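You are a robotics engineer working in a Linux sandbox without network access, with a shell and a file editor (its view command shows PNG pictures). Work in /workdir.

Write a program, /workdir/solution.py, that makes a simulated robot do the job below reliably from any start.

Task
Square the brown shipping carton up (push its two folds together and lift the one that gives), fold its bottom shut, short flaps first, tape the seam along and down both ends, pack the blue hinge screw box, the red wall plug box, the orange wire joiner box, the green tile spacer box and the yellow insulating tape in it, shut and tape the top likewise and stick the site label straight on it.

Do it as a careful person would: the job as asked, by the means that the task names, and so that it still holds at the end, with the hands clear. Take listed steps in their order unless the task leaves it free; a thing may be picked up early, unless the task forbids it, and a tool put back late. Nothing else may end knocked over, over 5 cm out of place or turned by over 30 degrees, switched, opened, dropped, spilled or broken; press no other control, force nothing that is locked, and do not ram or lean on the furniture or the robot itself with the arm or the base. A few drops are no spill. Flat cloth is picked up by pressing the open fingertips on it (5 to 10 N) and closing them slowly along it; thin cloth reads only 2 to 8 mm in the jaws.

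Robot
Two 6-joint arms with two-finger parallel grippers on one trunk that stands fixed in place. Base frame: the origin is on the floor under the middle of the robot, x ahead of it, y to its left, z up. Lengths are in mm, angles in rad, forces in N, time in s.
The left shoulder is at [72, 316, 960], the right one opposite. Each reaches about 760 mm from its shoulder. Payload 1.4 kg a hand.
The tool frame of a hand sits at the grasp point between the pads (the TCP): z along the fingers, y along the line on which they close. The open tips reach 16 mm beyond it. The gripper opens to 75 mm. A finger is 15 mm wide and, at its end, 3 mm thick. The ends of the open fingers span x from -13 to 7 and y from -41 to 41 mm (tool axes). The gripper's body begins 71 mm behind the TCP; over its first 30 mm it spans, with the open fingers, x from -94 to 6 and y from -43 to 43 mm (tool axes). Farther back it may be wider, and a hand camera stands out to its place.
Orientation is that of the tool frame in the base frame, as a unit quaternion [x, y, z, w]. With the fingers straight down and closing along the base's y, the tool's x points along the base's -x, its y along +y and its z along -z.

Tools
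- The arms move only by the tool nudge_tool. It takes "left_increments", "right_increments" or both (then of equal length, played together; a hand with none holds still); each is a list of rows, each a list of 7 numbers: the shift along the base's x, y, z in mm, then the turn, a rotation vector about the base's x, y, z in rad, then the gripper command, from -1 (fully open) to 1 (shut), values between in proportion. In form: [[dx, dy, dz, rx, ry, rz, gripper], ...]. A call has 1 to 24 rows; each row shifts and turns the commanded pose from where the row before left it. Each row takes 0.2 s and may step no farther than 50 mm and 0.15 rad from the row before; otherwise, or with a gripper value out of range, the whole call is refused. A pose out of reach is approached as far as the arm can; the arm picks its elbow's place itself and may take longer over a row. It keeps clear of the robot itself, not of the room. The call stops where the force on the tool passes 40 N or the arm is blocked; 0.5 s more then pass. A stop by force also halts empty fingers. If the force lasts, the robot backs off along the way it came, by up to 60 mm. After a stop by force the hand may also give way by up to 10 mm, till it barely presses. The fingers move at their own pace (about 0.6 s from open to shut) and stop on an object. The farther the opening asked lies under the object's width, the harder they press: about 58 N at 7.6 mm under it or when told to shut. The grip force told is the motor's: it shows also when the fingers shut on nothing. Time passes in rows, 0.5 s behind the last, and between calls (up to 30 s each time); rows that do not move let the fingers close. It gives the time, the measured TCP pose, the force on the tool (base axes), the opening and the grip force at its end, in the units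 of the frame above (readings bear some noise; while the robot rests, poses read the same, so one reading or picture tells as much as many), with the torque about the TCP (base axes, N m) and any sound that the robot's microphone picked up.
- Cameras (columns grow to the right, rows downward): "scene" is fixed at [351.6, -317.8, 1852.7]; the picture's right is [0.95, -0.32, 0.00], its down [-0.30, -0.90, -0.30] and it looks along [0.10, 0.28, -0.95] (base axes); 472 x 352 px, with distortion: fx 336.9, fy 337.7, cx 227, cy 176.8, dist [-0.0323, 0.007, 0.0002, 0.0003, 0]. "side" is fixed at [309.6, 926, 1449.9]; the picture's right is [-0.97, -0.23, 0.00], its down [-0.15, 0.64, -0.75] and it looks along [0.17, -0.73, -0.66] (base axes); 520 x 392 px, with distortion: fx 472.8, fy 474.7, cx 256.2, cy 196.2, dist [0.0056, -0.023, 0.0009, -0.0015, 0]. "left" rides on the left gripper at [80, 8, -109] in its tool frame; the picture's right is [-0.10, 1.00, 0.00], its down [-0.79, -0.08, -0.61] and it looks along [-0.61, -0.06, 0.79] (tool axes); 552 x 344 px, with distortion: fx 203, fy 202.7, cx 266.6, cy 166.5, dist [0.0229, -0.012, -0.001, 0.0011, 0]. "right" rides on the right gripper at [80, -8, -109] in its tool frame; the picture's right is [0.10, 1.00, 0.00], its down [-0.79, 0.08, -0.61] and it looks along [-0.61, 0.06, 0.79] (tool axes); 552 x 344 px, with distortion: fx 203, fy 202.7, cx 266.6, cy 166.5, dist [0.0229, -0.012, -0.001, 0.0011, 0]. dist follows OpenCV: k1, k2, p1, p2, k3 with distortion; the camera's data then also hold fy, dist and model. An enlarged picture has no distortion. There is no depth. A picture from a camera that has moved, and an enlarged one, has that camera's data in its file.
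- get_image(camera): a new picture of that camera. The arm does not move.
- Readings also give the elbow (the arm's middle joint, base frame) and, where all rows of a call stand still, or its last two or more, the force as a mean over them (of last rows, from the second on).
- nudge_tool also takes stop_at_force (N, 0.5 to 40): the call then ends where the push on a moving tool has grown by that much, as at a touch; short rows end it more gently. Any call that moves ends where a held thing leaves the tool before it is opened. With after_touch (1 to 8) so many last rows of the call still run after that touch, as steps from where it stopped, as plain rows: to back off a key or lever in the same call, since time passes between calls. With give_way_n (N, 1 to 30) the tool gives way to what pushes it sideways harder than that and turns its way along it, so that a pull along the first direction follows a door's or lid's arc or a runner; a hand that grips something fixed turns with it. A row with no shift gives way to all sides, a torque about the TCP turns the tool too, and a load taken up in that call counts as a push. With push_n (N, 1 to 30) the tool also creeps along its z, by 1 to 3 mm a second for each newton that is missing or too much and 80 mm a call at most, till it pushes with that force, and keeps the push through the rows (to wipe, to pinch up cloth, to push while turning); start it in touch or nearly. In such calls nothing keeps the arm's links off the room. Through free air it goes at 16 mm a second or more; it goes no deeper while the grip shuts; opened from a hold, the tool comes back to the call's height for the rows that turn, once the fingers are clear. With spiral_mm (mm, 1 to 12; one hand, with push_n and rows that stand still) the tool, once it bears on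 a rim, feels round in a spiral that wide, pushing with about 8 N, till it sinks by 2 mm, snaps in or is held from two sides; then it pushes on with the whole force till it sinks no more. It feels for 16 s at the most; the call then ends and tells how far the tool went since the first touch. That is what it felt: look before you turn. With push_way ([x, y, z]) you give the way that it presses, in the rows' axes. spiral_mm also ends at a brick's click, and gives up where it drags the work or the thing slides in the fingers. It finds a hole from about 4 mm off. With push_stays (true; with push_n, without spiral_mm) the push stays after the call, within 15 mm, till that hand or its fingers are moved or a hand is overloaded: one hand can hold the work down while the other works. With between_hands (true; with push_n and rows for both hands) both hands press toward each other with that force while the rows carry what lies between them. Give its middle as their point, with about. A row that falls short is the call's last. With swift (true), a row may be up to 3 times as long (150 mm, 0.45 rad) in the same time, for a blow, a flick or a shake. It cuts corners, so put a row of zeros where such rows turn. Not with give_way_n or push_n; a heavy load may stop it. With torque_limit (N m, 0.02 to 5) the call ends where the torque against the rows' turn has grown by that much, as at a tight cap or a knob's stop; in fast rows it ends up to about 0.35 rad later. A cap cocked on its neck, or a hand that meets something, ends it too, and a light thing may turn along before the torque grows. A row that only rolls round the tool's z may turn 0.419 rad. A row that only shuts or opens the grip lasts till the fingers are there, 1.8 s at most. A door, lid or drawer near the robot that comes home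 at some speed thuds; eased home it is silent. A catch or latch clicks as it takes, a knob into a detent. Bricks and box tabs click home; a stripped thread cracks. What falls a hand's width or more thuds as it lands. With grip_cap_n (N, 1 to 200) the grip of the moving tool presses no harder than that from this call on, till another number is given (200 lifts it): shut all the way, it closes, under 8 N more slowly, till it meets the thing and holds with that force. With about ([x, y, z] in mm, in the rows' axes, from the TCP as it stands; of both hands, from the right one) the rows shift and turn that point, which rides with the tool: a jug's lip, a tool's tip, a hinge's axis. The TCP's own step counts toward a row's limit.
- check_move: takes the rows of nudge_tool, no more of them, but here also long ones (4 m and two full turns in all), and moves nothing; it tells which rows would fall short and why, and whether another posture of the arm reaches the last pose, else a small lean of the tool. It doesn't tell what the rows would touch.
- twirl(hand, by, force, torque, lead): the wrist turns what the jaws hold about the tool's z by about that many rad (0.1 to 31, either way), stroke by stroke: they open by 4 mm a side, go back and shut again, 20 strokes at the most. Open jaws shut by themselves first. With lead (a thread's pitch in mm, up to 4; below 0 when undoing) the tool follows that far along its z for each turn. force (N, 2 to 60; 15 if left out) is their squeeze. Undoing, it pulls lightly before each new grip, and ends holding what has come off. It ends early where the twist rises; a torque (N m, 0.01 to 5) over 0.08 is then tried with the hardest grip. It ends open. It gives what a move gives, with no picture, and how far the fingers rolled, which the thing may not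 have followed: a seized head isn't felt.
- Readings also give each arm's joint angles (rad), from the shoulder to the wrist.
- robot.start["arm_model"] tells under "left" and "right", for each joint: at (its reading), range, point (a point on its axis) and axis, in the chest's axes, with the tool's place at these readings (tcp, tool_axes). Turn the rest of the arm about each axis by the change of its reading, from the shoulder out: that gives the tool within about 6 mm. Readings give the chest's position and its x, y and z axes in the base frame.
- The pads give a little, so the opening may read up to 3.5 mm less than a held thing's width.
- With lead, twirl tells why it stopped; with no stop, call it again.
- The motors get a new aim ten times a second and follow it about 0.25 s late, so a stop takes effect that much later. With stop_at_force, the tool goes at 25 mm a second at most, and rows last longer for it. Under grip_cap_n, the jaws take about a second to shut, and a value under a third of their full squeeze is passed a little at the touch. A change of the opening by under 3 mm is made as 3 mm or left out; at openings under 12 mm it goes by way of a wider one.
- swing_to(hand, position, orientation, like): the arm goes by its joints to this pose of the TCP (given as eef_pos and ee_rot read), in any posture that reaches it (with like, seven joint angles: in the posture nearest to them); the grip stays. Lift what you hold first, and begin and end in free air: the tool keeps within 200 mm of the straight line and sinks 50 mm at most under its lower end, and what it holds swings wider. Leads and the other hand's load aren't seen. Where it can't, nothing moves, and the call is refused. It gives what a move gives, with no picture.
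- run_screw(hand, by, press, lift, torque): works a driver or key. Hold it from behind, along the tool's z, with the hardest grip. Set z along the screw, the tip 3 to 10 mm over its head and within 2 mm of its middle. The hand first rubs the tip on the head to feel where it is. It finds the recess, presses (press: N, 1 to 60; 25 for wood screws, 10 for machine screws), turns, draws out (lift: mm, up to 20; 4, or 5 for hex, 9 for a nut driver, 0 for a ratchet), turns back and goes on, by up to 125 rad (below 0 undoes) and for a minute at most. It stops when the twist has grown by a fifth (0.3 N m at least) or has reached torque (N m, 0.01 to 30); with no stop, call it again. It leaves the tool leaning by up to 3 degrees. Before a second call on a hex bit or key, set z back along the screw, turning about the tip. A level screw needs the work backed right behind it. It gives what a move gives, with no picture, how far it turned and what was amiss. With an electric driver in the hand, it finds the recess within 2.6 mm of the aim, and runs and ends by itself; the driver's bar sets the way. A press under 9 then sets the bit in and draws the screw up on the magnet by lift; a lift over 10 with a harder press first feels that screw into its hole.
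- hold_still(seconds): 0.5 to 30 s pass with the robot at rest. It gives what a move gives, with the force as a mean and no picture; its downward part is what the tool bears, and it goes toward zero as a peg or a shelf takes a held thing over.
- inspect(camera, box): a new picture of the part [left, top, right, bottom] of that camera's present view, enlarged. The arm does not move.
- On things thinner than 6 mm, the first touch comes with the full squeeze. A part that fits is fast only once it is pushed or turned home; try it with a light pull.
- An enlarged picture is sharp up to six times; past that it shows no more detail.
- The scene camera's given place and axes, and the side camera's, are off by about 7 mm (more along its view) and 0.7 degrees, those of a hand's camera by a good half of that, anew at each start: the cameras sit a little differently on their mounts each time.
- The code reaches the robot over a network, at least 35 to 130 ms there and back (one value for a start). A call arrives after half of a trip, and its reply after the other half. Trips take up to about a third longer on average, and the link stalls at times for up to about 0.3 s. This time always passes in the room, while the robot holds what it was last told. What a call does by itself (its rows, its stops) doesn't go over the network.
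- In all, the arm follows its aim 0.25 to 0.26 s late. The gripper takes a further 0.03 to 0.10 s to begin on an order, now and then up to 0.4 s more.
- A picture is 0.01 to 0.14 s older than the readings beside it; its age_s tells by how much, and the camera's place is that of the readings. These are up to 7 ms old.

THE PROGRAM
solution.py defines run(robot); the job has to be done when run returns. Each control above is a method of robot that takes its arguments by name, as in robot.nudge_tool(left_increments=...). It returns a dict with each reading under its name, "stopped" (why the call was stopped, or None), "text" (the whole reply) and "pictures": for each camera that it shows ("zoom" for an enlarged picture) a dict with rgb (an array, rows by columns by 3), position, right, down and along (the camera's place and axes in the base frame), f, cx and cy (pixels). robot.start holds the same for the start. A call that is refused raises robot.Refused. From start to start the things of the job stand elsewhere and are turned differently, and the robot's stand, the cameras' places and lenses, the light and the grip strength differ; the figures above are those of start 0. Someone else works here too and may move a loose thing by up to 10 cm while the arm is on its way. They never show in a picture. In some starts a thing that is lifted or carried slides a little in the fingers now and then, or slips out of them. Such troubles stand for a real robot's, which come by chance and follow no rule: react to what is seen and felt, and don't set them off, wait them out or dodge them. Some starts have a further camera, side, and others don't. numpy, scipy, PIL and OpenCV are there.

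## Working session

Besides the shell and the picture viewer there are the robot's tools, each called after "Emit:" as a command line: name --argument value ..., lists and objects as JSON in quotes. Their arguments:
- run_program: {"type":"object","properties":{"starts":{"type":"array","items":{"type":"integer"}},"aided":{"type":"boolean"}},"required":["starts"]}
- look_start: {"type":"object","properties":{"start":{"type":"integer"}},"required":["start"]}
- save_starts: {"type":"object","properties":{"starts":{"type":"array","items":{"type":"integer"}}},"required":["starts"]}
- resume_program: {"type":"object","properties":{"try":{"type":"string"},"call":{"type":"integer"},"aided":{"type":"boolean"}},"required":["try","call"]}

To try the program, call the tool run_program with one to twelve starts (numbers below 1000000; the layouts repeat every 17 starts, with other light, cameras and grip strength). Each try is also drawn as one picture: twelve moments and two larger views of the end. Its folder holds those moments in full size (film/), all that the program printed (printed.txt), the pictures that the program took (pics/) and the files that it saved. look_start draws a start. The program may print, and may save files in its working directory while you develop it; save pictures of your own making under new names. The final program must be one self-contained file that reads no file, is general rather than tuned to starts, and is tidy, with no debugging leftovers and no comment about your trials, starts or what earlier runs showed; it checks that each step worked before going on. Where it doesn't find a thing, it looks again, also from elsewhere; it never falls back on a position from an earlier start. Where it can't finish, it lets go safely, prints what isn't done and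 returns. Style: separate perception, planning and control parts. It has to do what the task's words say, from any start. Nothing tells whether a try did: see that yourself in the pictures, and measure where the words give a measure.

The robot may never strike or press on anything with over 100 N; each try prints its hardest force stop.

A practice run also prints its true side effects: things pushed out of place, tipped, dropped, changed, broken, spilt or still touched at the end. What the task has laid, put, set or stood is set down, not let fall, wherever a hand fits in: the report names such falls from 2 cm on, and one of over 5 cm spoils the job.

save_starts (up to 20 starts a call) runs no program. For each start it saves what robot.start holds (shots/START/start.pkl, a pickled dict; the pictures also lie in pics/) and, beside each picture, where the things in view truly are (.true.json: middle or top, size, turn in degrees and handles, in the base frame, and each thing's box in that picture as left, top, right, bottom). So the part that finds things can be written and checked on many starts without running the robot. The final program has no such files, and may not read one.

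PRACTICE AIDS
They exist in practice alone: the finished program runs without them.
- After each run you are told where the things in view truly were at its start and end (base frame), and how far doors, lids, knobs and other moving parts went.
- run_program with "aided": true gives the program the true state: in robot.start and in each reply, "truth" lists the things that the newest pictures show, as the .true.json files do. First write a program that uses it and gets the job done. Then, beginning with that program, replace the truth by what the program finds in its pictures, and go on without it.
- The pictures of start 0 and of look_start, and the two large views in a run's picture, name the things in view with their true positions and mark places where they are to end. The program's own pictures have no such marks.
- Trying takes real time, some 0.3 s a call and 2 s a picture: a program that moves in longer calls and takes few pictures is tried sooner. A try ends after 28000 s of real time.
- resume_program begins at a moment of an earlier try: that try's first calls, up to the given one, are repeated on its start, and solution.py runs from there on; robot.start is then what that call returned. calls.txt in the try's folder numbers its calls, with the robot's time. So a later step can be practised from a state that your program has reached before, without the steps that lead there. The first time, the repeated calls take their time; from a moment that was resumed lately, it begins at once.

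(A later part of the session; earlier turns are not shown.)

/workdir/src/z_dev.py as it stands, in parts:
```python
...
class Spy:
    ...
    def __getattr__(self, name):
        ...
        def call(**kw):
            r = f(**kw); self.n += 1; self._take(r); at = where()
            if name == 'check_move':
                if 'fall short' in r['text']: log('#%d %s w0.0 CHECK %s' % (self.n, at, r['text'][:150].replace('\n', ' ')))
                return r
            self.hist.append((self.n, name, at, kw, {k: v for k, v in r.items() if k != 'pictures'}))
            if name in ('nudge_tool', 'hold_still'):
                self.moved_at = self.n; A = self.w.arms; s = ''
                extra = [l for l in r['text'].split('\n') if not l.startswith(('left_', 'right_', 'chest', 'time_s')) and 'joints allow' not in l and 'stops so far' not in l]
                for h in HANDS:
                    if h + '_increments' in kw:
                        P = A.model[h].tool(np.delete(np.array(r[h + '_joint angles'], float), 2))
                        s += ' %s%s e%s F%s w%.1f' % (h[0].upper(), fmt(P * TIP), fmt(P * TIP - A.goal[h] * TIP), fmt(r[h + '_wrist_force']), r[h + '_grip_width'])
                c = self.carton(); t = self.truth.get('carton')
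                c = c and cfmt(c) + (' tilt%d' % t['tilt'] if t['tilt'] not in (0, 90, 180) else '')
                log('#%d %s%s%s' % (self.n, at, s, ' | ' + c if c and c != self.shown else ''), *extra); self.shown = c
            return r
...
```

```bash
cd /workdir && sed -n '/^GUN_PARTS/,/^def goods\|^Goods\|^# ---/p' src/c_things.py | head -50; sed -n '/def gun_colours/,/^def find_label/p' src/e_find.py; cat exp/t28.py
```

```text
GUN_PARTS = ((RED, np.vstack([corners(vec(*HANDLE) - cut) for cut in ((0, 6, 10), (6, 0, 10), (6, 8, 2))])),  # handle
             (BROWN, prism(ring(HUB, 53)[::2], -24, 24)), (BROWN, prism(((172, 44), (217, -38), (226, -44)), -24, 24)),  # roll, strip
             (RED, prism(ring(HUB, 37)[::2], 25)), (RED, prism(ring(HUB, 37)[::2], -25)),  # hub
             (STEEL, prism(((50, -12), (50, 40), (154, 40), (238, -30), (230, -39)), -29, -26)))  # plate
GUN_HULL = np.vstack([points for _, points in GUN_PARTS] + [prism(ring(ROLLER, 14)[::4], -24, 24), prism(ring(HUB, 10)[::4], 27)])
GUN_BALLS = np.vstack([beads((-60, 0, 0), (60, 0, 0), 13, 12), beads(ROLLER - 20 * Z, ROLLER + 20 * Z, 12, 10),
                       beads((211, -26, -27), (66, 0, -27), 6, 12)] +
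                      [np.column_stack([ring((*HUB[:2], z), 43)[::2], np.full(16, 14)]) for z in (-14, 14)])
GUN_HELD = Pose((23, 0, 13), rot(Y, -18))  # about how it hangs in the right hand's tool frame

# The label's frame has x along it, away from the free end that overhangs the feeder.
LABEL, LABEL_Z = (114, 76, 0.2), 815.0


def resting_gun(roll, slope=None):
    """The gun on the table under the origin, rolled about its handle; unrolled, it lies on its plate."""
    slope = np.interp(wrap(roll), (-180, -90, 0, 90, 180), (3.7, 21, 0, 6.7, 3.7)) if slope is None else slope
    R = rot(Y, -slope) @ rot(X, roll)
    return Pose((TABLE_Z - (GUN_HULL @ R[2]).min()) * Z, R)


def roll_of(gun):
    return 90 * round(deg(math.atan2(gun.R[2, 1], gun.R[2, 2])) / 90)


def across_handle(gun):
    """The handle's width as seen from above."""
    return HANDLE[2] if roll_of(gun) % 180 else HANDLE[1]


class Room:
    """Where the things were last seen; packed goods in the carton's frame. What is in a hand or not yet found is left out."""

    def __init__(self):
        self.carton = self.gun = self.feeder = self.board = None
        self.goods, self.packed = {}, {}

    def boxes(self, without=()):
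        boxes = [Box(pose, goods.size) for goods, pose in self.goods.items() if goods not in without]
        if self.carton and 'carton' not in without:
            boxes += self.carton.boxes() + [Box(self.carton.pose * pose, goods.size) for goods, pose in self.packed.items()]
        if self.gun and 'gun' not in without:
            boxes += [] if 'handle' in without else [Box(self.gun, HANDLE)]
            boxes += [Box(self.gun * Pose((152, -14, 0)), (182, 66, 58)), Box(self.gun * Pose((63, 12, -27)), (22, 48, 4))]
            boxes += [Box(self.gun * level_pose(*HUB[:2], 0, yaw), (110, 44, 58)) for yaw in (0, 45, 90, 135)]
        if self.feeder and 'feeder' not in without:
            boxes.append(Box(self.feeder * Pose((28, 0, -39)), (120, 118, 75)))
        if self.board:
            boxes.append(Box(self.board * Pose(R=rot(Y, 30)) * Pose((10, 0, 150)), (20, 440, 300)))
        return boxes
def gun_colours(chart):
    """How well each spot agrees with the gun's red and with its tape's brown; what is grey may be a finger in the way."""
    warmth = np.log((chart.rgb[..., 0] + 5.0) / (chart.rgb[..., 2] + 5.0))
    warmth = cv2.GaussianBlur(warmth - np.median(np.append(warmth[chart.coloured(8, 35, 30)], 0.25)), (0, 0), 0.8)
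    other = np.where(warmth < -0.1, -0.25, -0.7) * chart.rgb.any(2)
    red = np.where(chart.coloured(*GUN_RED[:2], 60), 1.0, other)
    brown = np.where(chart.coloured(8, 24, 30), np.clip(5 * (warmth - 0.3), -0.7, 1), other)
    return [cv2.GaussianBlur(agreement, (0, 0), 1.5 / chart.step) for agreement in (red, brown)]


def match_gun(chart, colours, starts):
    """Slides and turns the gun from the best starts till it covers the most of its colours. A start is a pose and the frame to move it in."""
    def overlay(gun):
        eye = gun.inv() * chart.eye
        parts = sorted(GUN_PARTS, key=lambda part: np.sign(eye[2]) * 9 * part[1][:, 2].mean() - norm(part[1].mean(0) - eye))
        return np.dot(chart.overlay([(colour, gun * points) for colour, points in parts], colours), (1, 0.6))

    def fit(gun, plane):
        def place(x):
            return plane * level_pose(x[0], x[1], 0, x[2]) * plane.inv() * gun

        simplex = np.vstack([np.zeros(3), np.diag([12, 12, 6])])
        options = {'initial_simplex': simplex, 'xatol': 0.3, 'fatol': math.inf, 'maxfev': 120}
        return place(minimize(lambda x: -overlay(place(x))[0], simplex[0], method='Nelder-Mead', options=options).x)

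    guns = [fit(*start) for start in sorted(starts, key=lambda start: -overlay(start[0])[0])[:8]]
    for gun in sorted(guns, key=lambda gun: -overlay(gun)[0]):
        covered, most = overlay(gun)
        if covered > 0.4 * most:
            return Sighting(gun, 10 * (1 - covered / most))
    return NOT_SEEN


def find_fallen_gun(chart):
    """The gun on any of its four sides, starting from the red patches that may be its handle."""
    colours, starts = gun_colours(chart), []
    for handle, turn, roll in itertools.product(chart.patches(colours[RED] > 0, 900, close=1.5)[:5], (0, 180), (-90, 0, 90, 180)):
        middle = cv2.minAreaRect(handle)[0]
        gun = level_pose(*middle, 0, long_way(handle) + turn) * resting_gun(roll)
        for _ in range(3):
            gun = gun.moved(np.append(middle - chart.shadow(gun.p), 0))
        starts.append((gun, Pose(gun * (60 * X))))
    return match_gun(chart, colours, starts)


def find_gun(chart):
    found = find_gun_by_hub(chart)
    return found if found.misfit < WELL_SEEN else best_of([found, find_fallen_gun(chart)])


def find_held_gun(chart, expected):
    """The gun seen edge on; it can have slid and turned only in the plane between the fingers."""
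    guns = [expected.turned(rot(expected.R[:, 1], turn), expected * (-30 * X)) for turn in (-20, 0, 20)]
    return match_gun(chart, gun_colours(chart), [(gun, gun * Pose(100 * X, rot(X, 90))) for gun in guns])


def find_label(chart):
exec(open('/workdir/exp/offline.py').read())
ims=[]
run=sys.argv[1]
for p in pics(run,sys.argv[2])[:int(sys.argv[3])]:
    v=p['view']; t=p['truth']['red tape gun']; c=vec(*t['centre'])
    ch=Chart([v],c[:2]-200,c[:2]+200,TABLE_Z,step=1.0); f=find_gun(ch)
    print(p['file'][-32:],'true',fmt(t['handles'][0]),t['yaw'],t['tilt'],'found',f.pose and (fmt(f.pose.p),round(f.pose.yaw),roll_of(f.pose)),'%.1f'%f.misfit)
    im=cv2.resize(bright(v.rgb),(552,344)); k=552/v.rgb.shape[1]
    if f.pose:
        for u in v.project(f.pose*GUN_HULL): cv2.circle(im,(int(u[0]*k),int(u[1]*344/v.rgb.shape[0])),1,(0,255,0),-1)
    ims.append(im)
show(grid(ims,2))
```

```bash
cd /workdir && export OMP_NUM_THREADS=1; rm -f v/a.png; python3 exp/t28.py 081_start34 "p02[5-9]._sight" 6 2>&1 | tail -8; ls runs/081_start34/*.png | head
```

```text
tart34/p0254_sight_gun_right.pkl true (459 -328 825) 19.0 90 found ('(501 -325 773)', 25, -90) 2.8
tart34/p0257_sight_gun_right.pkl true (459 -328 825) 19.0 90 found ('(511 -334 773)', 28, -90) 4.2
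tart34/p0276_sight_gun_right.pkl true (459 -327 825) 20.0 90 found ('(497 -351 773)', 36, -90) 5.2
tart34/p0279_sight_gun_right.pkl true (459 -327 825) 20.0 90 found ('(503 -288 773)', 9, -90) 5.1
tart34/p0282_sight_gun_right.pkl true (459 -327 825) 20.0 90 found ('(484 -361 769)', 29, 0) 5.5
tart34/p0285_sight_gun_right.pkl true (459 -327 825) 20.0 90 found ('(488 -298 773)', 11, -90) 3.5
runs/081_start34/film.png
runs/081_start34/s0546_fail_side.png
```

View /workdir/v/a.png

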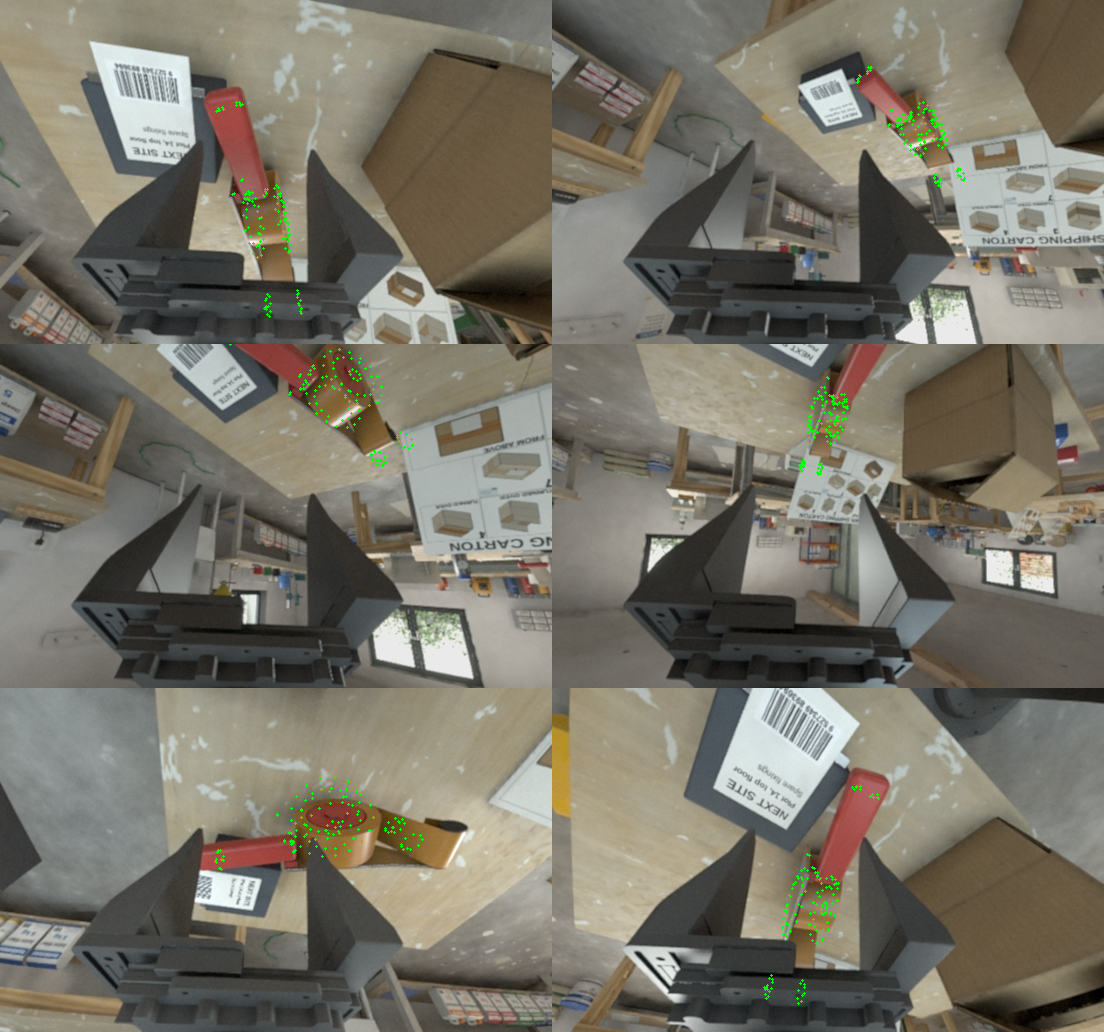

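View /workdir/runs/081_start34/s0546_fail_side.png

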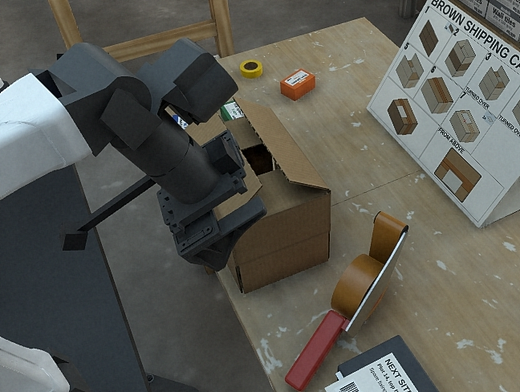

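```bash
cd /workdir && awk -v s=9 '/^== /{on=($2==s)} on' runs/081_start37/log.txt | cut -c1-190; awk -v s=8 '/^== /{on=($2==s)} on' runs/081_start37/log.txt | cut -c1-190; sed -n 104,164p src/k_poses.py
```

```text
== 9 folding the bottom's long flaps (resume at 200, t=287)
#203 fold_long_flaps:6 L(289 518 1067) e(1 0 -2) F(-0 0 -0) w34.0 R(290 -512 1066) e(3 -0 -2) F(1 0 -0) w0.0
#205 fold_long_flaps:7 R(391 43 985) e(1 -4 -2) F(-1 -0 1) w0.0
#207 fold_long_flaps:8 L(528 118 985) e(0 3 1) F(-1 0 -1) w34.0
#209 fold_long_flaps:10 L(529 67 983) e(1 2 -1) F(6 1 0) w34.0 R(391 42 926) e(0 -5 -8) F(1 0 2) w0.0 | S(437 -20) y0.0 s-2 (-2 -1 94 99)
#211 fold_long_flaps:11 L(528 67 986) e(-0 2 2) F(-2 1 0) w3.0
#213 fold_long_flaps:13 L(491 68 970) e(-2 3 -2) F(2 2 11) w3.0 | S(436 -20) y0.0 s-2 (-2 37 94 99)
#215 fold_long_flaps:14 R(393 -65 989) e(2 -1 -3) F(2 0 -1) w0.0 | S(437 -20) y0.0 s-2 (-2 37 83 89)
#217 fold_long_flaps:15 L(476 67 951) e(0 2 1) F(0 0 8) w3.0 | S(439 -20) y0.0 s-2 (-2 66 87 89)
#219 fold_long_flaps:17 R(487 -56 976) e(-1 -3 1) F(-2 -1 -1) w0.0
#221 fold_long_flaps:18 R(487 -59 952) e(8 -6 -3) F(2 -0 7) w0.0 | S(439 -20) y0.0 s-2 (-2 67 88 89)
#223 fold_long_flaps:20 L(475 67 950) e(-0 2 -0) F(-0 -0 0) w16.1 | S(438 -20) y0.0 s-2 (-2 68 88 89)
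#225 fold_long_flaps:21 L(453 124 961) e(2 0 -0) F(2 -0 -1) w16.1
#227 fold_long_flaps:27 R(478 -60 928) e(6 -7 -2) F(1 -1 13) w0.0 | S(436 -20) y0.0 s-2 (-2 90 90 90)
#229 fold_long_flaps:30 L(452 125 961) e(2 1 0) F(1 -1 -0) w0.0
#231 fold_long_flaps:31 L(337 -28 1007) e(2 1 2) F(1 -1 1) w0.0
#233 fold_long_flaps:32 L(351 -28 1004) e(-3 1 -1) F(-1 -0 -1) w0.0 | S(436 -20) y0.0 s-2 (1 90 90 90)
#235 fold_long_flaps:33 L(392 16 892) e(-31 15 -44) F(-2 -0 3) w0.0 | S(478 -14) y-10.0 s-2 (16 90 90 90) tilt91
#237 fold_long_flaps:34 L(396 -11 994) e(2 1 -2) F(-0 0 -1) w0.0 R(503 -53 986) e(-0 0 -0) F(-3 -0 -1) w0.0 | S(502 -20) y-28.0 s0 (5 52 88 87)
#239 carton:4 L(290 518 1068) e(2 -0 -2) F(0 -0 -1) w0.0
#241 carton:4 R(291 -514 1069) e(4 -3 1) F(1 -1 2) w0.0
   SEEN S(506 -19) y-27.9 s1 (101 51 86 87)  TRUE S(502 -20) y-28.0 s0 (5 52 88 87) fits (0.51 0.49 0.47 0.46) 89 1.11
   !! carton seen wrongly
def on_standing_flap(carton, hand):
    """A grip from above on the upright short flap at a hand's end."""
    return carton.pose * Pose(on_flap(END_FLAP[hand], 0, FLAP - 14), heading(70, carton.shear))


def on_end_wall(K, hand, x, z, gap=0.0, press=0.0, lift=0.0, pitch=8):
    """A fingertip on the wall at a hand's end; it does not slip as long as it is nearly level."""
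    s = SIDE[hand]
    return touch(K, (x, s * (END + gap), z), heading(pitch, -68 * s, -90 * s), (0, -s * press, lift), vec(-3, 0, 16))


def stopping(K, hand, gap=0.0, press=0.0):
    """A fingertip that keeps the carton from sliding toward it."""
    return on_end_wall(K, hand, 0, 35, gap, press, pitch=15)


def on_short_flap(K, hand, angle, gap=2.0, push=0.0):
    """A fingertip on the short flap at a hand's end; it stays nearly level, so as not to slip, while the flap is steep."""
    flap, pitch = END_FLAP[hand], np.interp(angle, (0, 45, 70, 90, 120), (8, 12, 40, 60, 75))
    force = -push * (flap_axes(flap, min(angle, 90))[1] + 0.3 * Z)
    return touch(K, on_flap(flap, angle, 70 - angle / 13, gap), heading(pitch, -72 * SIDE[hand]), force, CORNER)


def folding_short_flap(K, hand, angle):
    """One hand folds its short flap to an angle while the other keeps the carton from sliding away."""
    push = min(1 + angle / 4, 3.8 + angle / 60)
    return {hand: on_short_flap(K, hand, angle, push=push), OTHER[hand]: stopping(K, OTHER[hand], press=max(0, push * cos(angle)))}


def bridging(K, height, press=0.0):
    """The right hand laid over both short flaps, to hold them down with its fingertips and its back edge."""
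    point = vec(-47, 60, SHORT_HINGE + CARD / 2 + height)
    axes = rot(Z, 15) @ rot(Y, -10) @ heading(48, 90, 180)
    return touch(K, point, axes, -press / 2 * Z, vec(-13, 0, 16)).pushing(-press / 2 * Z, K * (point - 100 * Y))


def on_far_flap_end(K, angle, bending=False):
    """The left hand's pinch on the end of the far flap; bending it, the hand pushes nearly straight down."""
    way, normal = flap_axes(FAR, angle)
    across = 6.4 * min(1, 0.3 + angle / 10)
    force = -across * normal - min(9, across * cos(angle) / max(sin(angle), 0.01)) * way if bending else 0 * Z
    return touch(K, on_flap(FAR, angle, 55, y=HALF_L - 35), tool_axes(-sin(65) * Y - cos(65) * way, -way), force, vec(0, 0, 16))


def on_far_flap(K, angle, gap=3.0, press=0.0):
    return touch(K, on_flap(FAR, angle, 62, gap, -30), heading(55, 70, 90), -press * Z, CORNER)


def on_near_flap(K, angle, gap=3.0, press=0.0):
    point = on_flap(NEAR, angle, 72 - angle / 15, gap, angle / 3 - 5)
    return touch(K, point, heading(35, -45), -press * flap_axes(NEAR, angle)[1], CORNER)


PALM_OPENING = 60


def palm(K, x, y, azimuth, height=0.0, force=(0, 0, 0)):
    """The flat of the left hand's lower finger on the closed flaps."""
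    tip = vec(-3, -PALM_OPENING / 2 - 3, 16)
    pose = touch(K, (x, y, TOP + height), heading(19, azimuth, 90), tip=tip)
    return pose.pushing(K.R @ force, pose * (tip - 15 * Z))
```

```bash
cd /workdir && for r in runs/081_start* runs/078_start*; do awk -v r=${r#runs/} '/fold_long_flaps:3[234]/{ s=$0; c=""; if (index(s,"|")) c=substr(s,index(s,"|")+2); if ($2=="fold_long_flaps:33") { e=$0; sub(/ \|.*/,"",e); sub(/.* e\(/,"e(",e); printf "%s %s -> %s\n", r, e, c } }' $r/log.txt; done | cut -c1-110; grep -h "fold_long_flaps:2[67]" runs/081_start37/log.txt runs/081_start36/log.txt | cut -c1-120
```

```text
081_start34 e(-2 0 -2) F(2 -1 10) w0.0 -> S(444 -11) y0.0 s-2 (90 90 90 90)
081_start35 e(-2 -0 -0) F(-0 -0 9) w0.3 -> S(437 -20) y-1.0 s-2 (90 90 90 90)
081_start35 e(-3 -1 -1) F(-1 1 9) w0.3 -> S(435 -14) y2.0 s0 (90 90 90 90)
081_start36 e(-5 0 -4) F(-1 -0 9) w0.0 -> S(439 -22) y-1.0 s-2 (90 90 90 90)
081_start36 e(-4 2 -5) F(-0 0 11) w0.0 -> S(435 -16) y1.0 s1 (90 90 90 90)
081_start37 e(-31 15 -44) F(-2 -0 3) w0.0 -> S(478 -14) y-10.0 s-2 (16 90 90 90) tilt91
081_start38 e(-2 1 -2) F(-1 0 9) w0.0 -> S(437 -27) y0.0 s-2 (90 90 90 90)
081_start38 e(2 3 -2) F(-0 1 8) w0.0 -> S(424 -11) y2.0 s0 (90 90 90 90)
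081_start39 e(-5 0 -1) F(-1 0 10) w0.0 -> S(447 -9) y-1.0 s-2 (90 90 90 90)
081_start40 e(-4 0 -3) F(0 -0 9) w0.0 -> S(446 -10) y0.0 s-2 (90 90 90 90)
081_start40 e(-7 4 -4) F(1 1 10) w0.0 -> S(431 -16) y1.0 s2 (90 90 90 90)
081_start41 e(0 3 -2) F(-0 0 9) w0.0 -> S(441 -12) y0.0 s-2 (90 90 90 90)
081_start41 e(0 -0 -3) F(1 -0 9) w0.0 -> S(432 -9) y0.0 s1 (90 90 90 90)
081_start42 e(-3 0 0) F(2 -2 9) w0.0 -> S(441 -19) y-1.0 s-2 (90 90 90 90)
081_start42 e(-4 0 -0) F(0 0 9) w0.0 -> S(431 -11) y1.0 s1 (90 90 90 90)
081_start43 e(-6 1 -4) F(1 -1 10) w0.0 -> S(446 -12) y0.0 s-2 (90 90 90 90)
081_start43 e(-5 0 -5) F(-2 0 9) w0.2 -> S(432 -15) y2.0 s2 (90 90 90 90)
081_start44 e(-3 1 -1) F(-1 1 9) w0.0 -> S(443 -15) y0.0 s-2 (90 90 90 90)
081_start44 e(-6 2 -2) F(-1 0 10) w0.0 -> S(432 -19) y2.0 s2 (90 90 90 90)
081_start45 e(-5 0 -3) F(1 -1 10) w0.8 -> S(445 -16) y-2.0 s-2 (90 90 90 90)
081_start45 e(-0 7 -3) F(-1 1 10) w0.0 -> S(434 -12) y1.0 s2 (90 90 90 90)
078_start20 e(-2 1 -1) F(-1 1 9) w0.0 -> S(440 -17) y-2.0 s-2 (90 90 90 90)
078_start22 e(-4 1 -2) F(1 0 9) w0.0 -> S(442 -11) y-1.0 s-2 (90 90 90 90)
078_start22 e(-6 -1 -3) F(0 1 10) w0.0 -> S(439 -23) y1.0 s1 (90 90 90 90)
078_start24 e(-4 1 -3) F(0 -0 9) w0.4 -> S(437 -16) y-1.0 s-2 (90 90 90 90)
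078_start24 e(-7 2 -3) F(-0 0 8) w0.0 -> S(433 -20) y2.0 s1 (90 90 90 90)
078_start25 e(-3 -2 0) F(-1 0 9) w0.0 -> S(442 -16) y-1.0 s-2 (90 90 90 90)
078_start25 e(-1 3 1) F(-1 1 9) w0.0 -> S(439 -12) y0.0 s2 (90 90 90 90)
078_start26 e(-4 -3 -3) F(0 -1 9) w0.0 -> S(444 -23) y-1.0 s-2 (90 90 90 90)
078_start26 e(-4 -0 -3) F(-2 1 9) w0.0 -> S(443 -21) y2.0 s1 (90 90 90 90)
078_start27 e(-4 1 -2) F(0 -1 10) w0.0 -> S(442 -18) y-2.0 s-2 (90 90 90 90)
078_start27 e(-4 -1 -2) F(-0 0 10) w0.0 -> S(441 -30) y2.0 s1 (90 90 90 90)
078_start28 e(-2 1 -2) F(1 -2 10) w0.0 -> S(441 -17) y-1.0 s-2 (90 90 90 90)
078_start28 e(-4 2 -1) F(0 -0 9) w0.0 -> S(449 -13) y0.0 s2 (90 90 90 90)
078_start29 e(-2 1 -1) F(0 -1 9) w0.0 -> S(440 -21) y0.0 s-2 (90 90 90 90)
078_start29 e(-4 -0 -1) F(-2 -0 10) w0.0 -> S(439 -11) y0.0 s2 (90 90 90 90)
078_start30 e(-2 -0 -2) F(0 1 9) w0.0 -> S(442 -14) y-1.0 s-2 (90 90 90 90)
078_start30 e(-4 3 -2) F(0 -0 9) w0.0 -> S(441 -16) y0.0 s2 (90 90 90 90)
078_start31 e(-3 1 -4) F(-0 0 10) w0.0 -> S(445 -18) y0.0 s-2 (90 90 90 90)
078_start32 e(-4 1 -4) F(0 -1 9) w0.5 -> S(439 -18) y0.0 s-2 (90 90 90 90)
078_start32 e(-6 -0 -4) F(0 0 9) w0.0 -> S(435 -24) y2.0 s1 (90 90 90 90)
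078_start33 e(-2 1 -2) F(-2 1 9) w0.0 -> S(441 -9) y-1.0 s-2 (90 90 90 90)
078_start33 e(-4 1 -1) F(0 -0 8) w0.0 -> S(437 -16) y1.0 s1 (90 90 90 90)
#227 fold_long_flaps:27 R(478 -60 928) e(6 -7 -2) F(1 -1 13) w0.0 | S(436 -20) y0.0 s-2 (-2 90 90 90)
#222 fold_long_flaps:27 R(473 -51 926) e(3 -6 -4) F(1 -1 14) w0.0 | S(433 -23) y-1.0 s-1 (-1 90 90 90)
#634 fold_long_flaps:27 R(473 -52 843) e(7 -8 -4) F(2 -2 13) w0.0 | S(435 -16) y1.0 s1 (-1 90 90 90)
```

```bash
cd /workdir && cat src/h_eyes.py | sed -n 5,62p; sed -n '/^def fit_carton/,/^def guess_flat/p' src/f_edges.py; sed -n '/^def /p' src/f_edges.py; cat exp/offline.py | head -30
```

```text
# ======================================================================================
class Eyes:
    """Takes pictures and finds the things in them. `body` tells where the arms are."""

    def __init__(self, robot, body):
        self.robot, self.body = robot, body
        self.lenses = {camera: View(robot.start['pictures'][camera]) for camera in ('scene', *HANDS)}
        self.scene = self.lenses['scene'].pose

    def place(self, camera):
        return self.scene if camera == 'scene' else self.body.read(camera) * self.body.model[camera].mount

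    def picture(self, camera, points=None):
        """A camera's whole picture, or the part of it that holds the points, enlarged."""
        pose = self.place(camera)
        if points is None:
            return View(self.robot.get_image(camera=camera)['pictures'][camera], pose)
        box = self.lenses[camera].seen_from(pose).window(points)
        return View(self.robot.inspect(camera=camera, box=box)['pictures']['zoom'], pose)

    def survey(self):
        """The scene camera's picture, then enlarged parts of it that cover the work."""
        tiles = [corners((340, 430, 0)) + (x, y, TABLE_Z) for x in (350, 650) for y in (400, -400, 0)]
        return [self.picture('scene', points) for points in [None] + tiles]

    def chart(self, camera, centre, reach, z=TABLE_Z):
        """A new chart of the surroundings of a point."""
        around = corners((2 * reach, 2 * reach, 0)) + (*centre[:2], z)
        view = self.picture(camera, around if camera == 'scene' else None)
        return Chart([view], around[0, :2], around[-1, :2], z, step=1.0)

    def hidden(self):
        """Balls round what of the robot may hide a thing from the scene camera."""
        return np.vstack([self.body.balls(hand) for hand in HANDS])

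    def carton(self, guesses):
        """The carton in the likeliest of the states that it may be in; it is sought farther afield if none fits well."""
        hidden = self.hidden()

        def views(cartons, margin):
            points = np.vstack([box.corners() for carton in cartons for box in carton.boxes()])
            return [self.picture('scene', np.vstack([points + margin, points - margin]))]

        close = views(guesses, 25)
        fits = [fit_carton(close, guess, hidden) for guess in guesses]
        carton, score = max(fits, key=lambda fit: fit[1] + 0.1 * (fit is fits[0] and fit[0].lying))
        if score < 1:
            elsewhere = search_carton(views(guesses, 110), guesses, hidden)
            carton, score = max((carton, score), fit_carton(views([elsewhere], 25), elsewhere, hidden, 10), key=lambda fit: fit[1])
        require(score > 0.8, 'the carton is not to be made out')
        return carton

    def held_gun(self):
        """The tape gun in the frame of the hand that shows it, or None."""
        tool = self.body.read('right')
        middle = tool * GUN_HELD * GUN_MASS_CENTRE
        pose, misfit = find_held_gun(self.chart('scene', middle, 190, middle[2]), tool * GUN_HELD)
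        return tool.inv() * pose if misfit < 2 * WELL_SEEN else None
def fit_carton(views, guess, hidden=None, spread=24):
    """The carton near a guess, and how well it fits: 1 or more is a clear fit. `spread` is in mm and degrees."""
    flat, rigid = guess.shear == FLAT, guess.lying or guess.upper == FOLDED
    start = (guess.x, guess.y, guess.yaw) + (() if flat else (guess.shear,) if rigid else (guess.shear, *guess.upper))
    slant = 0.5 if FOLDED in (guess.upper, guess.lower) else 2 + abs(guess.shear) / 8 if guess.lying else spread / 2
    spreads = (spread, spread, spread / 4, slant) + tuple(spread / 2 if abs(angle) > 5 else 2 for angle in guess.upper)

    def carton(x):
        return guess.but(x=x[0], y=x[1], yaw=x[2], shear=FLAT if flat else x[3], upper=tuple(x[4:]) or guess.upper)

    x, score = fit_edges(views, lambda x: carton(x).boxes() + carton(x).tape(), start, spreads[:len(start)], hidden)
    found = carton(x).but(upper=FOLDED) if min(carton(x).upper[:2]) > 70 else carton(x)
    return found, score / (0.68 if flat else 0.73 if rigid else 0.8)


def search_carton(views, guesses, hidden):
    """The carton in one of the guessed states, but shifted by up to a hand's length and turned."""
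    best = None, 0.0
    for i in range(1, 26):
        far, turn = 26 * math.sqrt(i), 25 * (i % 3 - 1) * (i > 7)
        starts = [guess.but(x=guess.x + far * cos(137.5 * i), y=guess.y + far * sin(137.5 * i), yaw=guess.yaw + turn) for guess in guesses]
        best = max([best] + [fit_carton(views, start, hidden) for start in starts], key=lambda fit: fit[1])
        if best[1] > 1.05:
            break
    return best[0]


def guess_flat_carton(chart):
def box_edges(boxes, piece):
def in_sight(eye, points, boxes, balls):
def edge_profiles(view, ends, normals, reach):
def fit_edges(views, build, start, spread, hidden=None, piece=28.0):
def fit_carton(views, guess, hidden=None, spread=24):
def search_carton(views, guesses, hidden):
def guess_flat_carton(chart):
import glob,pickle,json,sys,os
for f in sorted(glob.glob('/workdir/src/[a-y]_*.py')): exec(compile(open(f).read(),f,'exec'))
np.set_printoptions(precision=1,suppress=True,linewidth=200)
def start(s): return pickle.load(open(f'/workdir/shots/{s}/start.pkl','rb'))
def truth(s):
    T={}
    for f in glob.glob(f'/workdir/shots/{s}/pics/*.true.json'):
        for t in json.load(open(f))['things']: T[t['name'].replace('brown shipping ','')]=t
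    return T
def rundir(n): return glob.glob('/workdir/runs/%03d_*'%n)[0]
def bright(im): return (255*np.clip(im*min(2.5,230/np.percentile(im,99.5))/255,0,1)**0.8).astype(np.uint8)
def grid(ims,cols):
    ims=list(ims)
    while len(ims)%cols: ims.append(ims[0]*0)
    return np.vstack([np.hstack(ims[i:i+cols]) for i in range(0,len(ims),cols)])
def show(im,name='a'): cv2.imwrite(f'/workdir/v/{name}.png',im[...,::-1] if im.ndim==3 else im)
def snaps(n,pat=''):
    return [pickle.load(open(f,'rb')) for f in sorted(glob.glob(rundir(n)+'/s[0-9]*%s*.pkl'%pat))]
def rpose(rd,h): return Pose(rd[h+'_eef_pos'],Rotation.from_quat(rd[h+'_ee_rot']).as_matrix())
def draw_balls(im,v,B,k=1,col=(0,255,0)):
    uv=v.project(B[:,:3]); d=(v.pose.inv()*B[:,:3])[:,2]
    for (a,b),dd,r in zip(uv,d,B[:,3]):
        if dd>10: cv2.circle(im,(int((a+.5)*k),int((b+.5)*k)),max(1,int(k*r*v.K[0,0]/dd)),col,1)

def snaps2(n,s,pat=''):
    return [pickle.load(open(f,'rb')) for f in sorted(glob.glob('/workdir/runs/%03d_start%d/s[0-9]*%s*.pkl'%(n,s,pat)))]
def draw_boxes(v,boxes,hidden=None,k=2,col=(0,255,0),im=None):
    if im is None: im=cv2.resize(bright(v.rgb),None,fx=k,fy=k,interpolation=cv2.INTER_CUBIC)
    P=box_edges(boxes,14); ok=in_sight(v.pose.p,P[:,2],boxes,hidden)
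    for u in (v.project(P[ok,2])+.5)*k-.5: cv2.circle(im,(int(u[0]*8),int(u[1]*8)),8,col,-1,cv2.LINE_AA,3)
```

```bash
cd /workdir && grep -H "CHECK" runs/0[678]*/log.txt | grep "body" | sed 's/runs\///; s/\/log.txt:/ /; s/w0.0 CHECK//; s/would fall short: //' | cut -c1-150 | awk '{k=$1" "$3; if (!(k in s)) {s[k]=1; print}}'; cat exp/t26.py; ls runs/081_start39 | grep -v "^p0" | head -20
```

```text
076_start10 #87 pin_lower_layer:4  left hand row 8 (row 8: the arm would meet the robot's body; short by 4.0 mm and 0.0 rad; no clear posture reaches 
077_start2 #87 pin_lower_layer:4  left hand row 6, 7, 8 (row 6: the arm would meet the robot's body; short by 4.0 mm and 0.0 rad; no clear posture rea
078_start24 #4139 sweep:6  right hand row 6 (row 6: the arm would meet the robot's body; short by 13.0 mm and 0.07 rad; no clear posture reaches the l
078_start27 #87 pin_lower_layer:4  left hand row 7, 8 (row 7: the arm would meet the robot's body; short by 4.0 mm and 0.0 rad; no clear posture reach
078_start27 #756 tape_left_half:9  left hand row 1 (row 1: the arm would meet the robot's body; short by 7.0 mm and 0.035 rad; no clear posture reache
081_start35 #1230 stick_label:8  right hand row 1 (row 1: the arm would meet the robot's body; short by 3.0 mm and 0.0 rad; no clear posture reaches t
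081_start35 #1236 stick_label:9  right hand row 1, 2, 3, 4, 5 (row 1: the arm would meet the robot's body; short by 4.0 mm and 0.0 rad; no clear postu
081_start35 #1277 stick_label:7  right hand row 13, 14 (row 13: the arm would meet the robot's body; short by 16.0 mm and 0.087 rad; no clear posture 
081_start39 #428 pick_up:3  left hand row 3 (row 3: the arm would meet the robot's body; short by 7.0 mm and 0.0 rad; no clear posture reaches the las
081_start44 #87 pin_lower_layer:4  left hand row 6, 7, 8 (row 6: the arm would meet the robot's body; short by 4.0 mm and 0.0 rad; no clear posture re
081_start44 #963 tape_left_half:9  left hand row 1 (row 1: the arm would meet the robot's body; short by 21.0 mm and 0.087 rad; no clear posture reach
exec(open('/workdir/exp/offline.py').read())
np.set_printoptions(precision=3,suppress=True,linewidth=200)
H=pickle.load(open('runs/%s/hist.pkl'%sys.argv[1],'rb')); a,b=int(sys.argv[2]),int(sys.argv[3]); h=sys.argv[4]
for n,name,at,kw,r in H:
    if a<=n<=b and name=='nudge_tool':
        inc=np.array(kw.get(h+'_increments',[[0]*7]))
        print(n,at,len(inc),'sum',inc[:,:6].sum(0),'q',np.array(r[h+'_joint angles']),'p',np.array(r[h+'_eef_pos']).round())
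calls.txt
ck_0.0_11383.pkl
ck_108.1_10323.pkl
ck_165.2_10339.pkl
ck_195.9_10327.pkl
ck_221.2_10368.pkl
ck_248.6_10334.pkl
ck_274.7_10329.pkl
ck_332.6_10356.pkl
ck_502.1_10364.pkl
ck_533.6_10392.pkl
ck_563.5_10372.pkl
ck_579.0_10390.pkl
ck_592.9_10398.pkl
ck_607.0_10374.pkl
ck_620.9_10394.pkl
ck_634.8_10396.pkl
ck_649.0_10384.pkl
ck_73.5_12728.pkl
film
```

```bash
cd /workdir && sed -n 296,395p src/k_poses.py; sed -n 120,187p src/z_dev.py | cut -c1-200
```

```text
    return max(range(-9, 18, 2), key=ease)


def label_place(K):
    return K * level_pose(-41, 0, TOP, 90)


def on_label_end(label, x, z, azimuth, pitch=18.0, back=0.0):
    """The right hand's pinch on the label's free end."""
    return touch(label, (x, 0, z), heading(pitch, azimuth, 90), tip=vec(-3, 0, 16 + back))


def label_approach(space, feeder, place):
    """The pitch and the azimuth of the right hand that leave it room and reach at the feeder and at the carton."""
    def ease(way):
        pitch, azimuth = way
        poses = [on_label_end(feeder, LABEL_GRIP, z, azimuth, pitch, back) for z, back in ((0, 35), (0, 0), (110, 0))]
        poses += [on_label_end(place, x, z, azimuth, pitch) for x, z in ((-27, 90), (-40, 9), (-120, 40))]
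        return min(space.ease(pose, 12) for pose in poses) - (pitch - 18) / 5 - abs(azimuth) / 20

    return max(itertools.product((18, 22, 26, 30, 35, 45), range(-40, 51, 10)), key=ease)


def on_label(label, x, y, z, press=0.0):
    return touch(label, (x, y, z), heading(50, -140), -press * Z)


# ======================================================================================
# PLANNING: packing
# ======================================================================================
FLOOR = 2 * CARD - TOP  # height of the carton's floor in its frame
SPARE = 8               # by how much the fingers open to let go
HOVER = 70              # from how far the hand takes its last look at a thing
# The boxes lie two by two on the floor; the roll lies on either pair. Each spot is x, y and the height of what is under it.
SPOTS = dict(zip(GOODS, ([(46, -70, 0)], [(-30, -68, 0)], [(46, 34, 0)], [(-29, 35, 0)], [(8, 15, 36), (8, -40, 40), (8, -60, 40)])))

# grip: the tool in the thing's frame; pick: the tool's pose; places: where the thing may go
Taking = collections.namedtuple('Taking', 'ease grip pick places')


def slots(goods):
    """The poses, in the carton's frame, that a thing may be packed in."""
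    return [level_pose(x, y, FLOOR + under + goods.size[2] / 2, 90) for x, y, under in SPOTS[goods]]


def goods_balls(goods):
    length, width, height = goods.size
    if goods.round:
        return np.column_stack([ring((0, 0, 0), (length - height) / 2)[::3], np.full(11, height / 2)])
    ends = corners(vec(length, width, height) - 8)
    return np.vstack([beads(a, b, 4, 15) for a, b in zip(ends[:4], ends[4:])])


def grips(goods):
    """Ways to hold a thing across its width, from above, each with how awkward it is."""
    height = goods.size[2]
    for tilt, along in itertools.product((-3, 0, 5, 10, 15, 20, 25, 30, 40, 50), (0,) if goods.round else (-26, -13, 0, 13, 26)):
        rise = max(height / 2 - 3 - tilt / 10, 20 - height / 2 + 6 * sin(abs(tilt)))
        yield abs(tilt) / 15 + abs(along) / 20, Pose((along, 0, rise), heading(90 - tilt, 180))


def setting_down(space, goods, grip, places):
    """The easiest tool pose that sets a thing down at one of the places, if need be tipped on its lower edge; its ease and the place."""
    poses = [((place * Pose(R=rot(X, lean))).moved(goods.size[1] / 2 * sin(abs(lean)) * Z) * grip, lean, place)
             for place in places for lean in (0, -6, 6, -12, 12, -18, 18)]
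    return max(((pose, space.ease(pose, 7) - abs(lean) / 12, place) for pose, lean, place in poses), key=lambda way: way[1])


def plan_taking(arm, room, goods, places):
    """Of the grips that suit setting a thing down at one of the places, the best for taking it from where it lies."""
    boxes, lying = room.boxes(without=(goods,)), room.goods[goods]
    picking, placing = Space(arm, hand_balls(75), boxes), Space(arm, hand_balls(goods.size[1] + SPARE), boxes)
    options = [(setting_down(placing, goods, grip, places)[1], strain, grip) for strain, grip in grips(goods)]
    least, plans = max(option[0] for option in options) - 4, []
    for place_ease, strain, grip in options:
        for turn, lean in itertools.product(range(0, 360, 20 if goods.round else 180), (0, -8, 8, -16, 16, -24, 24)):
            if place_ease > least:
                pick = lying * Pose(R=rot(Z, turn) @ rot(X, lean)) * grip
                lowest = min((pick * vec(-3, side, 16))[2] for side in (-39, 39))
                pick = pick.moved(max(0, TABLE_Z + 4 - lowest) * Z)
                ease = min(picking.ease(pick, 7), picking.ease(pick.backed(HOVER), 7)) - lean ** 2 / (20 if goods.round else 80)
                plans.append((ease + place_ease - strain, Taking(ease, grip, pick, places)))
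    return max(plans, key=lambda plan: plan[0])[1]


def clearing(room, goods):
    """Poses at a free spot of the table near the left arm, where a thing can be set down to take it anew."""
    others = Obstacles(room.boxes(without=(goods,)))
    spots = [vec(x, y, TABLE_Z + goods.size[2] / 2) for x in range(390, 560, 20) for y in range(220, 420, 20)]
    spot = max(spots, key=lambda spot: min(105, others.clearance(np.append(spot, 0)[None])) - norm(spot[:2] - (440, 300)) / 20)
    return [level_pose(*spot, yaw) for yaw in (180, 150, 210)]


def plan_packing(arm, room, goods):
    """How to take a thing, and where to put it: in the carton or, if no grip suits that, nearer on the table."""
    direct = plan_taking(arm, room, goods, [room.carton.pose * slot for slot in slots(goods)])
    roundabout = direct if direct.ease > 0 else plan_taking(arm, room, goods, clearing(room, goods))
    plan = roundabout if roundabout.ease > direct.ease + 3 else direct
    require(plan.ease > -20, 'the %s is out of reach' % goods.name)
    return plan
        c = None
    t = SPY.carton(c.lower == FOLDED if c else guesses[0].lower == FOLDED)
    log('   SEEN', cfmt(c), ' TRUE', cfmt(t), 'fits', fmt(FITS[:4], 2), len(FITS), '%.2f' % max(FITS)); FITS.clear()
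    if t and min(t.upper) > 85: t = t.but(upper=FOLDED)
    if t and c and (norm(np.subtract(c[:2], t[:2])) > 8 or abs(c.yaw - t.yaw) > 2.5 or abs(c.shear - t.shear) > 4 or np.abs(np.subtract(c.upper, t.upper))[:2 if min(t.upper[:2]) > 35 else 4].max() > 1
        log('   !! carton seen wrongly'); c = None if 'carton' in ASSIST else c
    return c or t
Eyes.carton = _see_carton
_move = Arms.move
def _moved(self, goals, **k):
    at = where(); legs = [goals]
    if SLOW and re.search(SLOW, at) and sys._getframe(2).f_code.co_name != 'travel':
        G = {h: g if isinstance(g, list) else [g] for h, g in goals.items()}
        legs = [{h: g[min(i, len(g) - 1)] for h, g in G.items()} for i in range(max(map(len, G.values())))]
    for leg in legs:
        try: _move(self, leg, **k)
        finally:
            if SNAP and re.search(SNAP, at):
                for cam in SNAP_CAMS: SPY.snap(at, cam)
Arms.move = _moved
_require = require
def require(c, why):
    if not c: log('   !! TROUBLE at', where(), why)
    _require(c, why)
def report_things(w):
    T = SPY.truth; s = []
    for g, p in w.room.goods.items():
        t = T.get(g.name)
        if t: s.append('%s %s %.0f' % (g.name[:3], fmt(p.p - t['centre']), wrap(p.yaw - t['yaw'], 180)))
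    t = T.get('red tape gun')
    if t and w.room.gun: s.append('gun %s %.1f' % (fmt((w.room.gun * vec(90, 17, 0)) - t['centre']), wrap(w.room.gun.yaw - t['yaw'])))
    t = T.get('site label')
    if t and w.room.feeder: s.append('label %s %.1f' % (fmt(w.room.feeder.p - t['centre']), wrap(w.room.feeder.yaw - t['yaw'] - 90)))
    log('   THINGS', ', '.join(s), '| carton', cfmt(w.room.carton), 'TRUE', cfmt(SPY.carton()), '| board', w.room.board and fmt(w.room.board.p))
def after_step(w, i):
    if i == 0: report_things(w)
def before_all(w): pass
def _traced(i, step):
    def act(w):
        _dump((i, SPY.moved_at, w, SPY.truth, SPY.cams), 'ck_%s.pkl' % _key(w.arms.reply))
        log('== %d %s (resume at %d, t=%.0f)' % (i, step.name, SPY.moved_at, w.arms.reply['time_s']))
        try: step.act(w)
        except Trouble as e: log('   !! step failed:', e); w.room.carton and SPY.snap('fail', 'side', size=700); raise
        after_step(w, i)
    return step._replace(act=act)
def run(robot):
    global SPY
    SPY = Spy(robot); first = 0; t0 = time.process_time()
    found = sorted(glob.glob('/workdir/runs/*/ck_%s.pkl' % _key(robot.start)), key=os.path.getmtime) if robot.start['time_s'] > 0.5 else []
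    if found:
        first, SPY.n, w, T, SPY.cams = _load(found[0], SPY); SPY.truth = dict(T, **SPY.truth); SPY.moved_at = SPY.n; log('resumed from', found[0])
    else:
        w = Work(SPY); SPY.cams = {k: v for k, v in robot.start['pictures'].items() if k not in HANDS}
    SPY.w = w; i = first; w.room.__dict__.setdefault('packed', {}); w.__dict__.setdefault('attempt', 0); w.__dict__.setdefault('untaped', ('right', 'left'))
    if RENUMBER and found: first = i = RENUMBER
    try:
        before_all(w)
        for i, step in enumerate(STEPS):
            if first <= i <= LAST_STEP:
                if i in FORCE or (found and i == first): FORCE.discard(i); once = [False]; step = step._replace(done=lambda w, d=step.done, once=once: once.pop() if once else d(w))
                w.carry_out(_traced(i, step)._replace(tries=min(step.tries, TRIES) if TRIES < 4 else step.tries))
        w.stand_back(); _dump((min(LAST_STEP, i) + 1, SPY.moved_at, w, SPY.truth, SPY.cams), 'ck_%s.pkl' % _key(w.arms.reply))
        log('== end (resume at %d)' % SPY.moved_at); print('reached the end, cpu %.0f' % (time.process_time() - t0))
    except Trouble as e:
        log('GAVE UP', e); print('gave up at', i, STEPS[i].name, e)
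    except Exception:
        log(traceback.format_exc()); print(traceback.format_exc().splitlines()[-1])
    pickle.dump(SPY.hist, open('hist.pkl', 'wb'))
```

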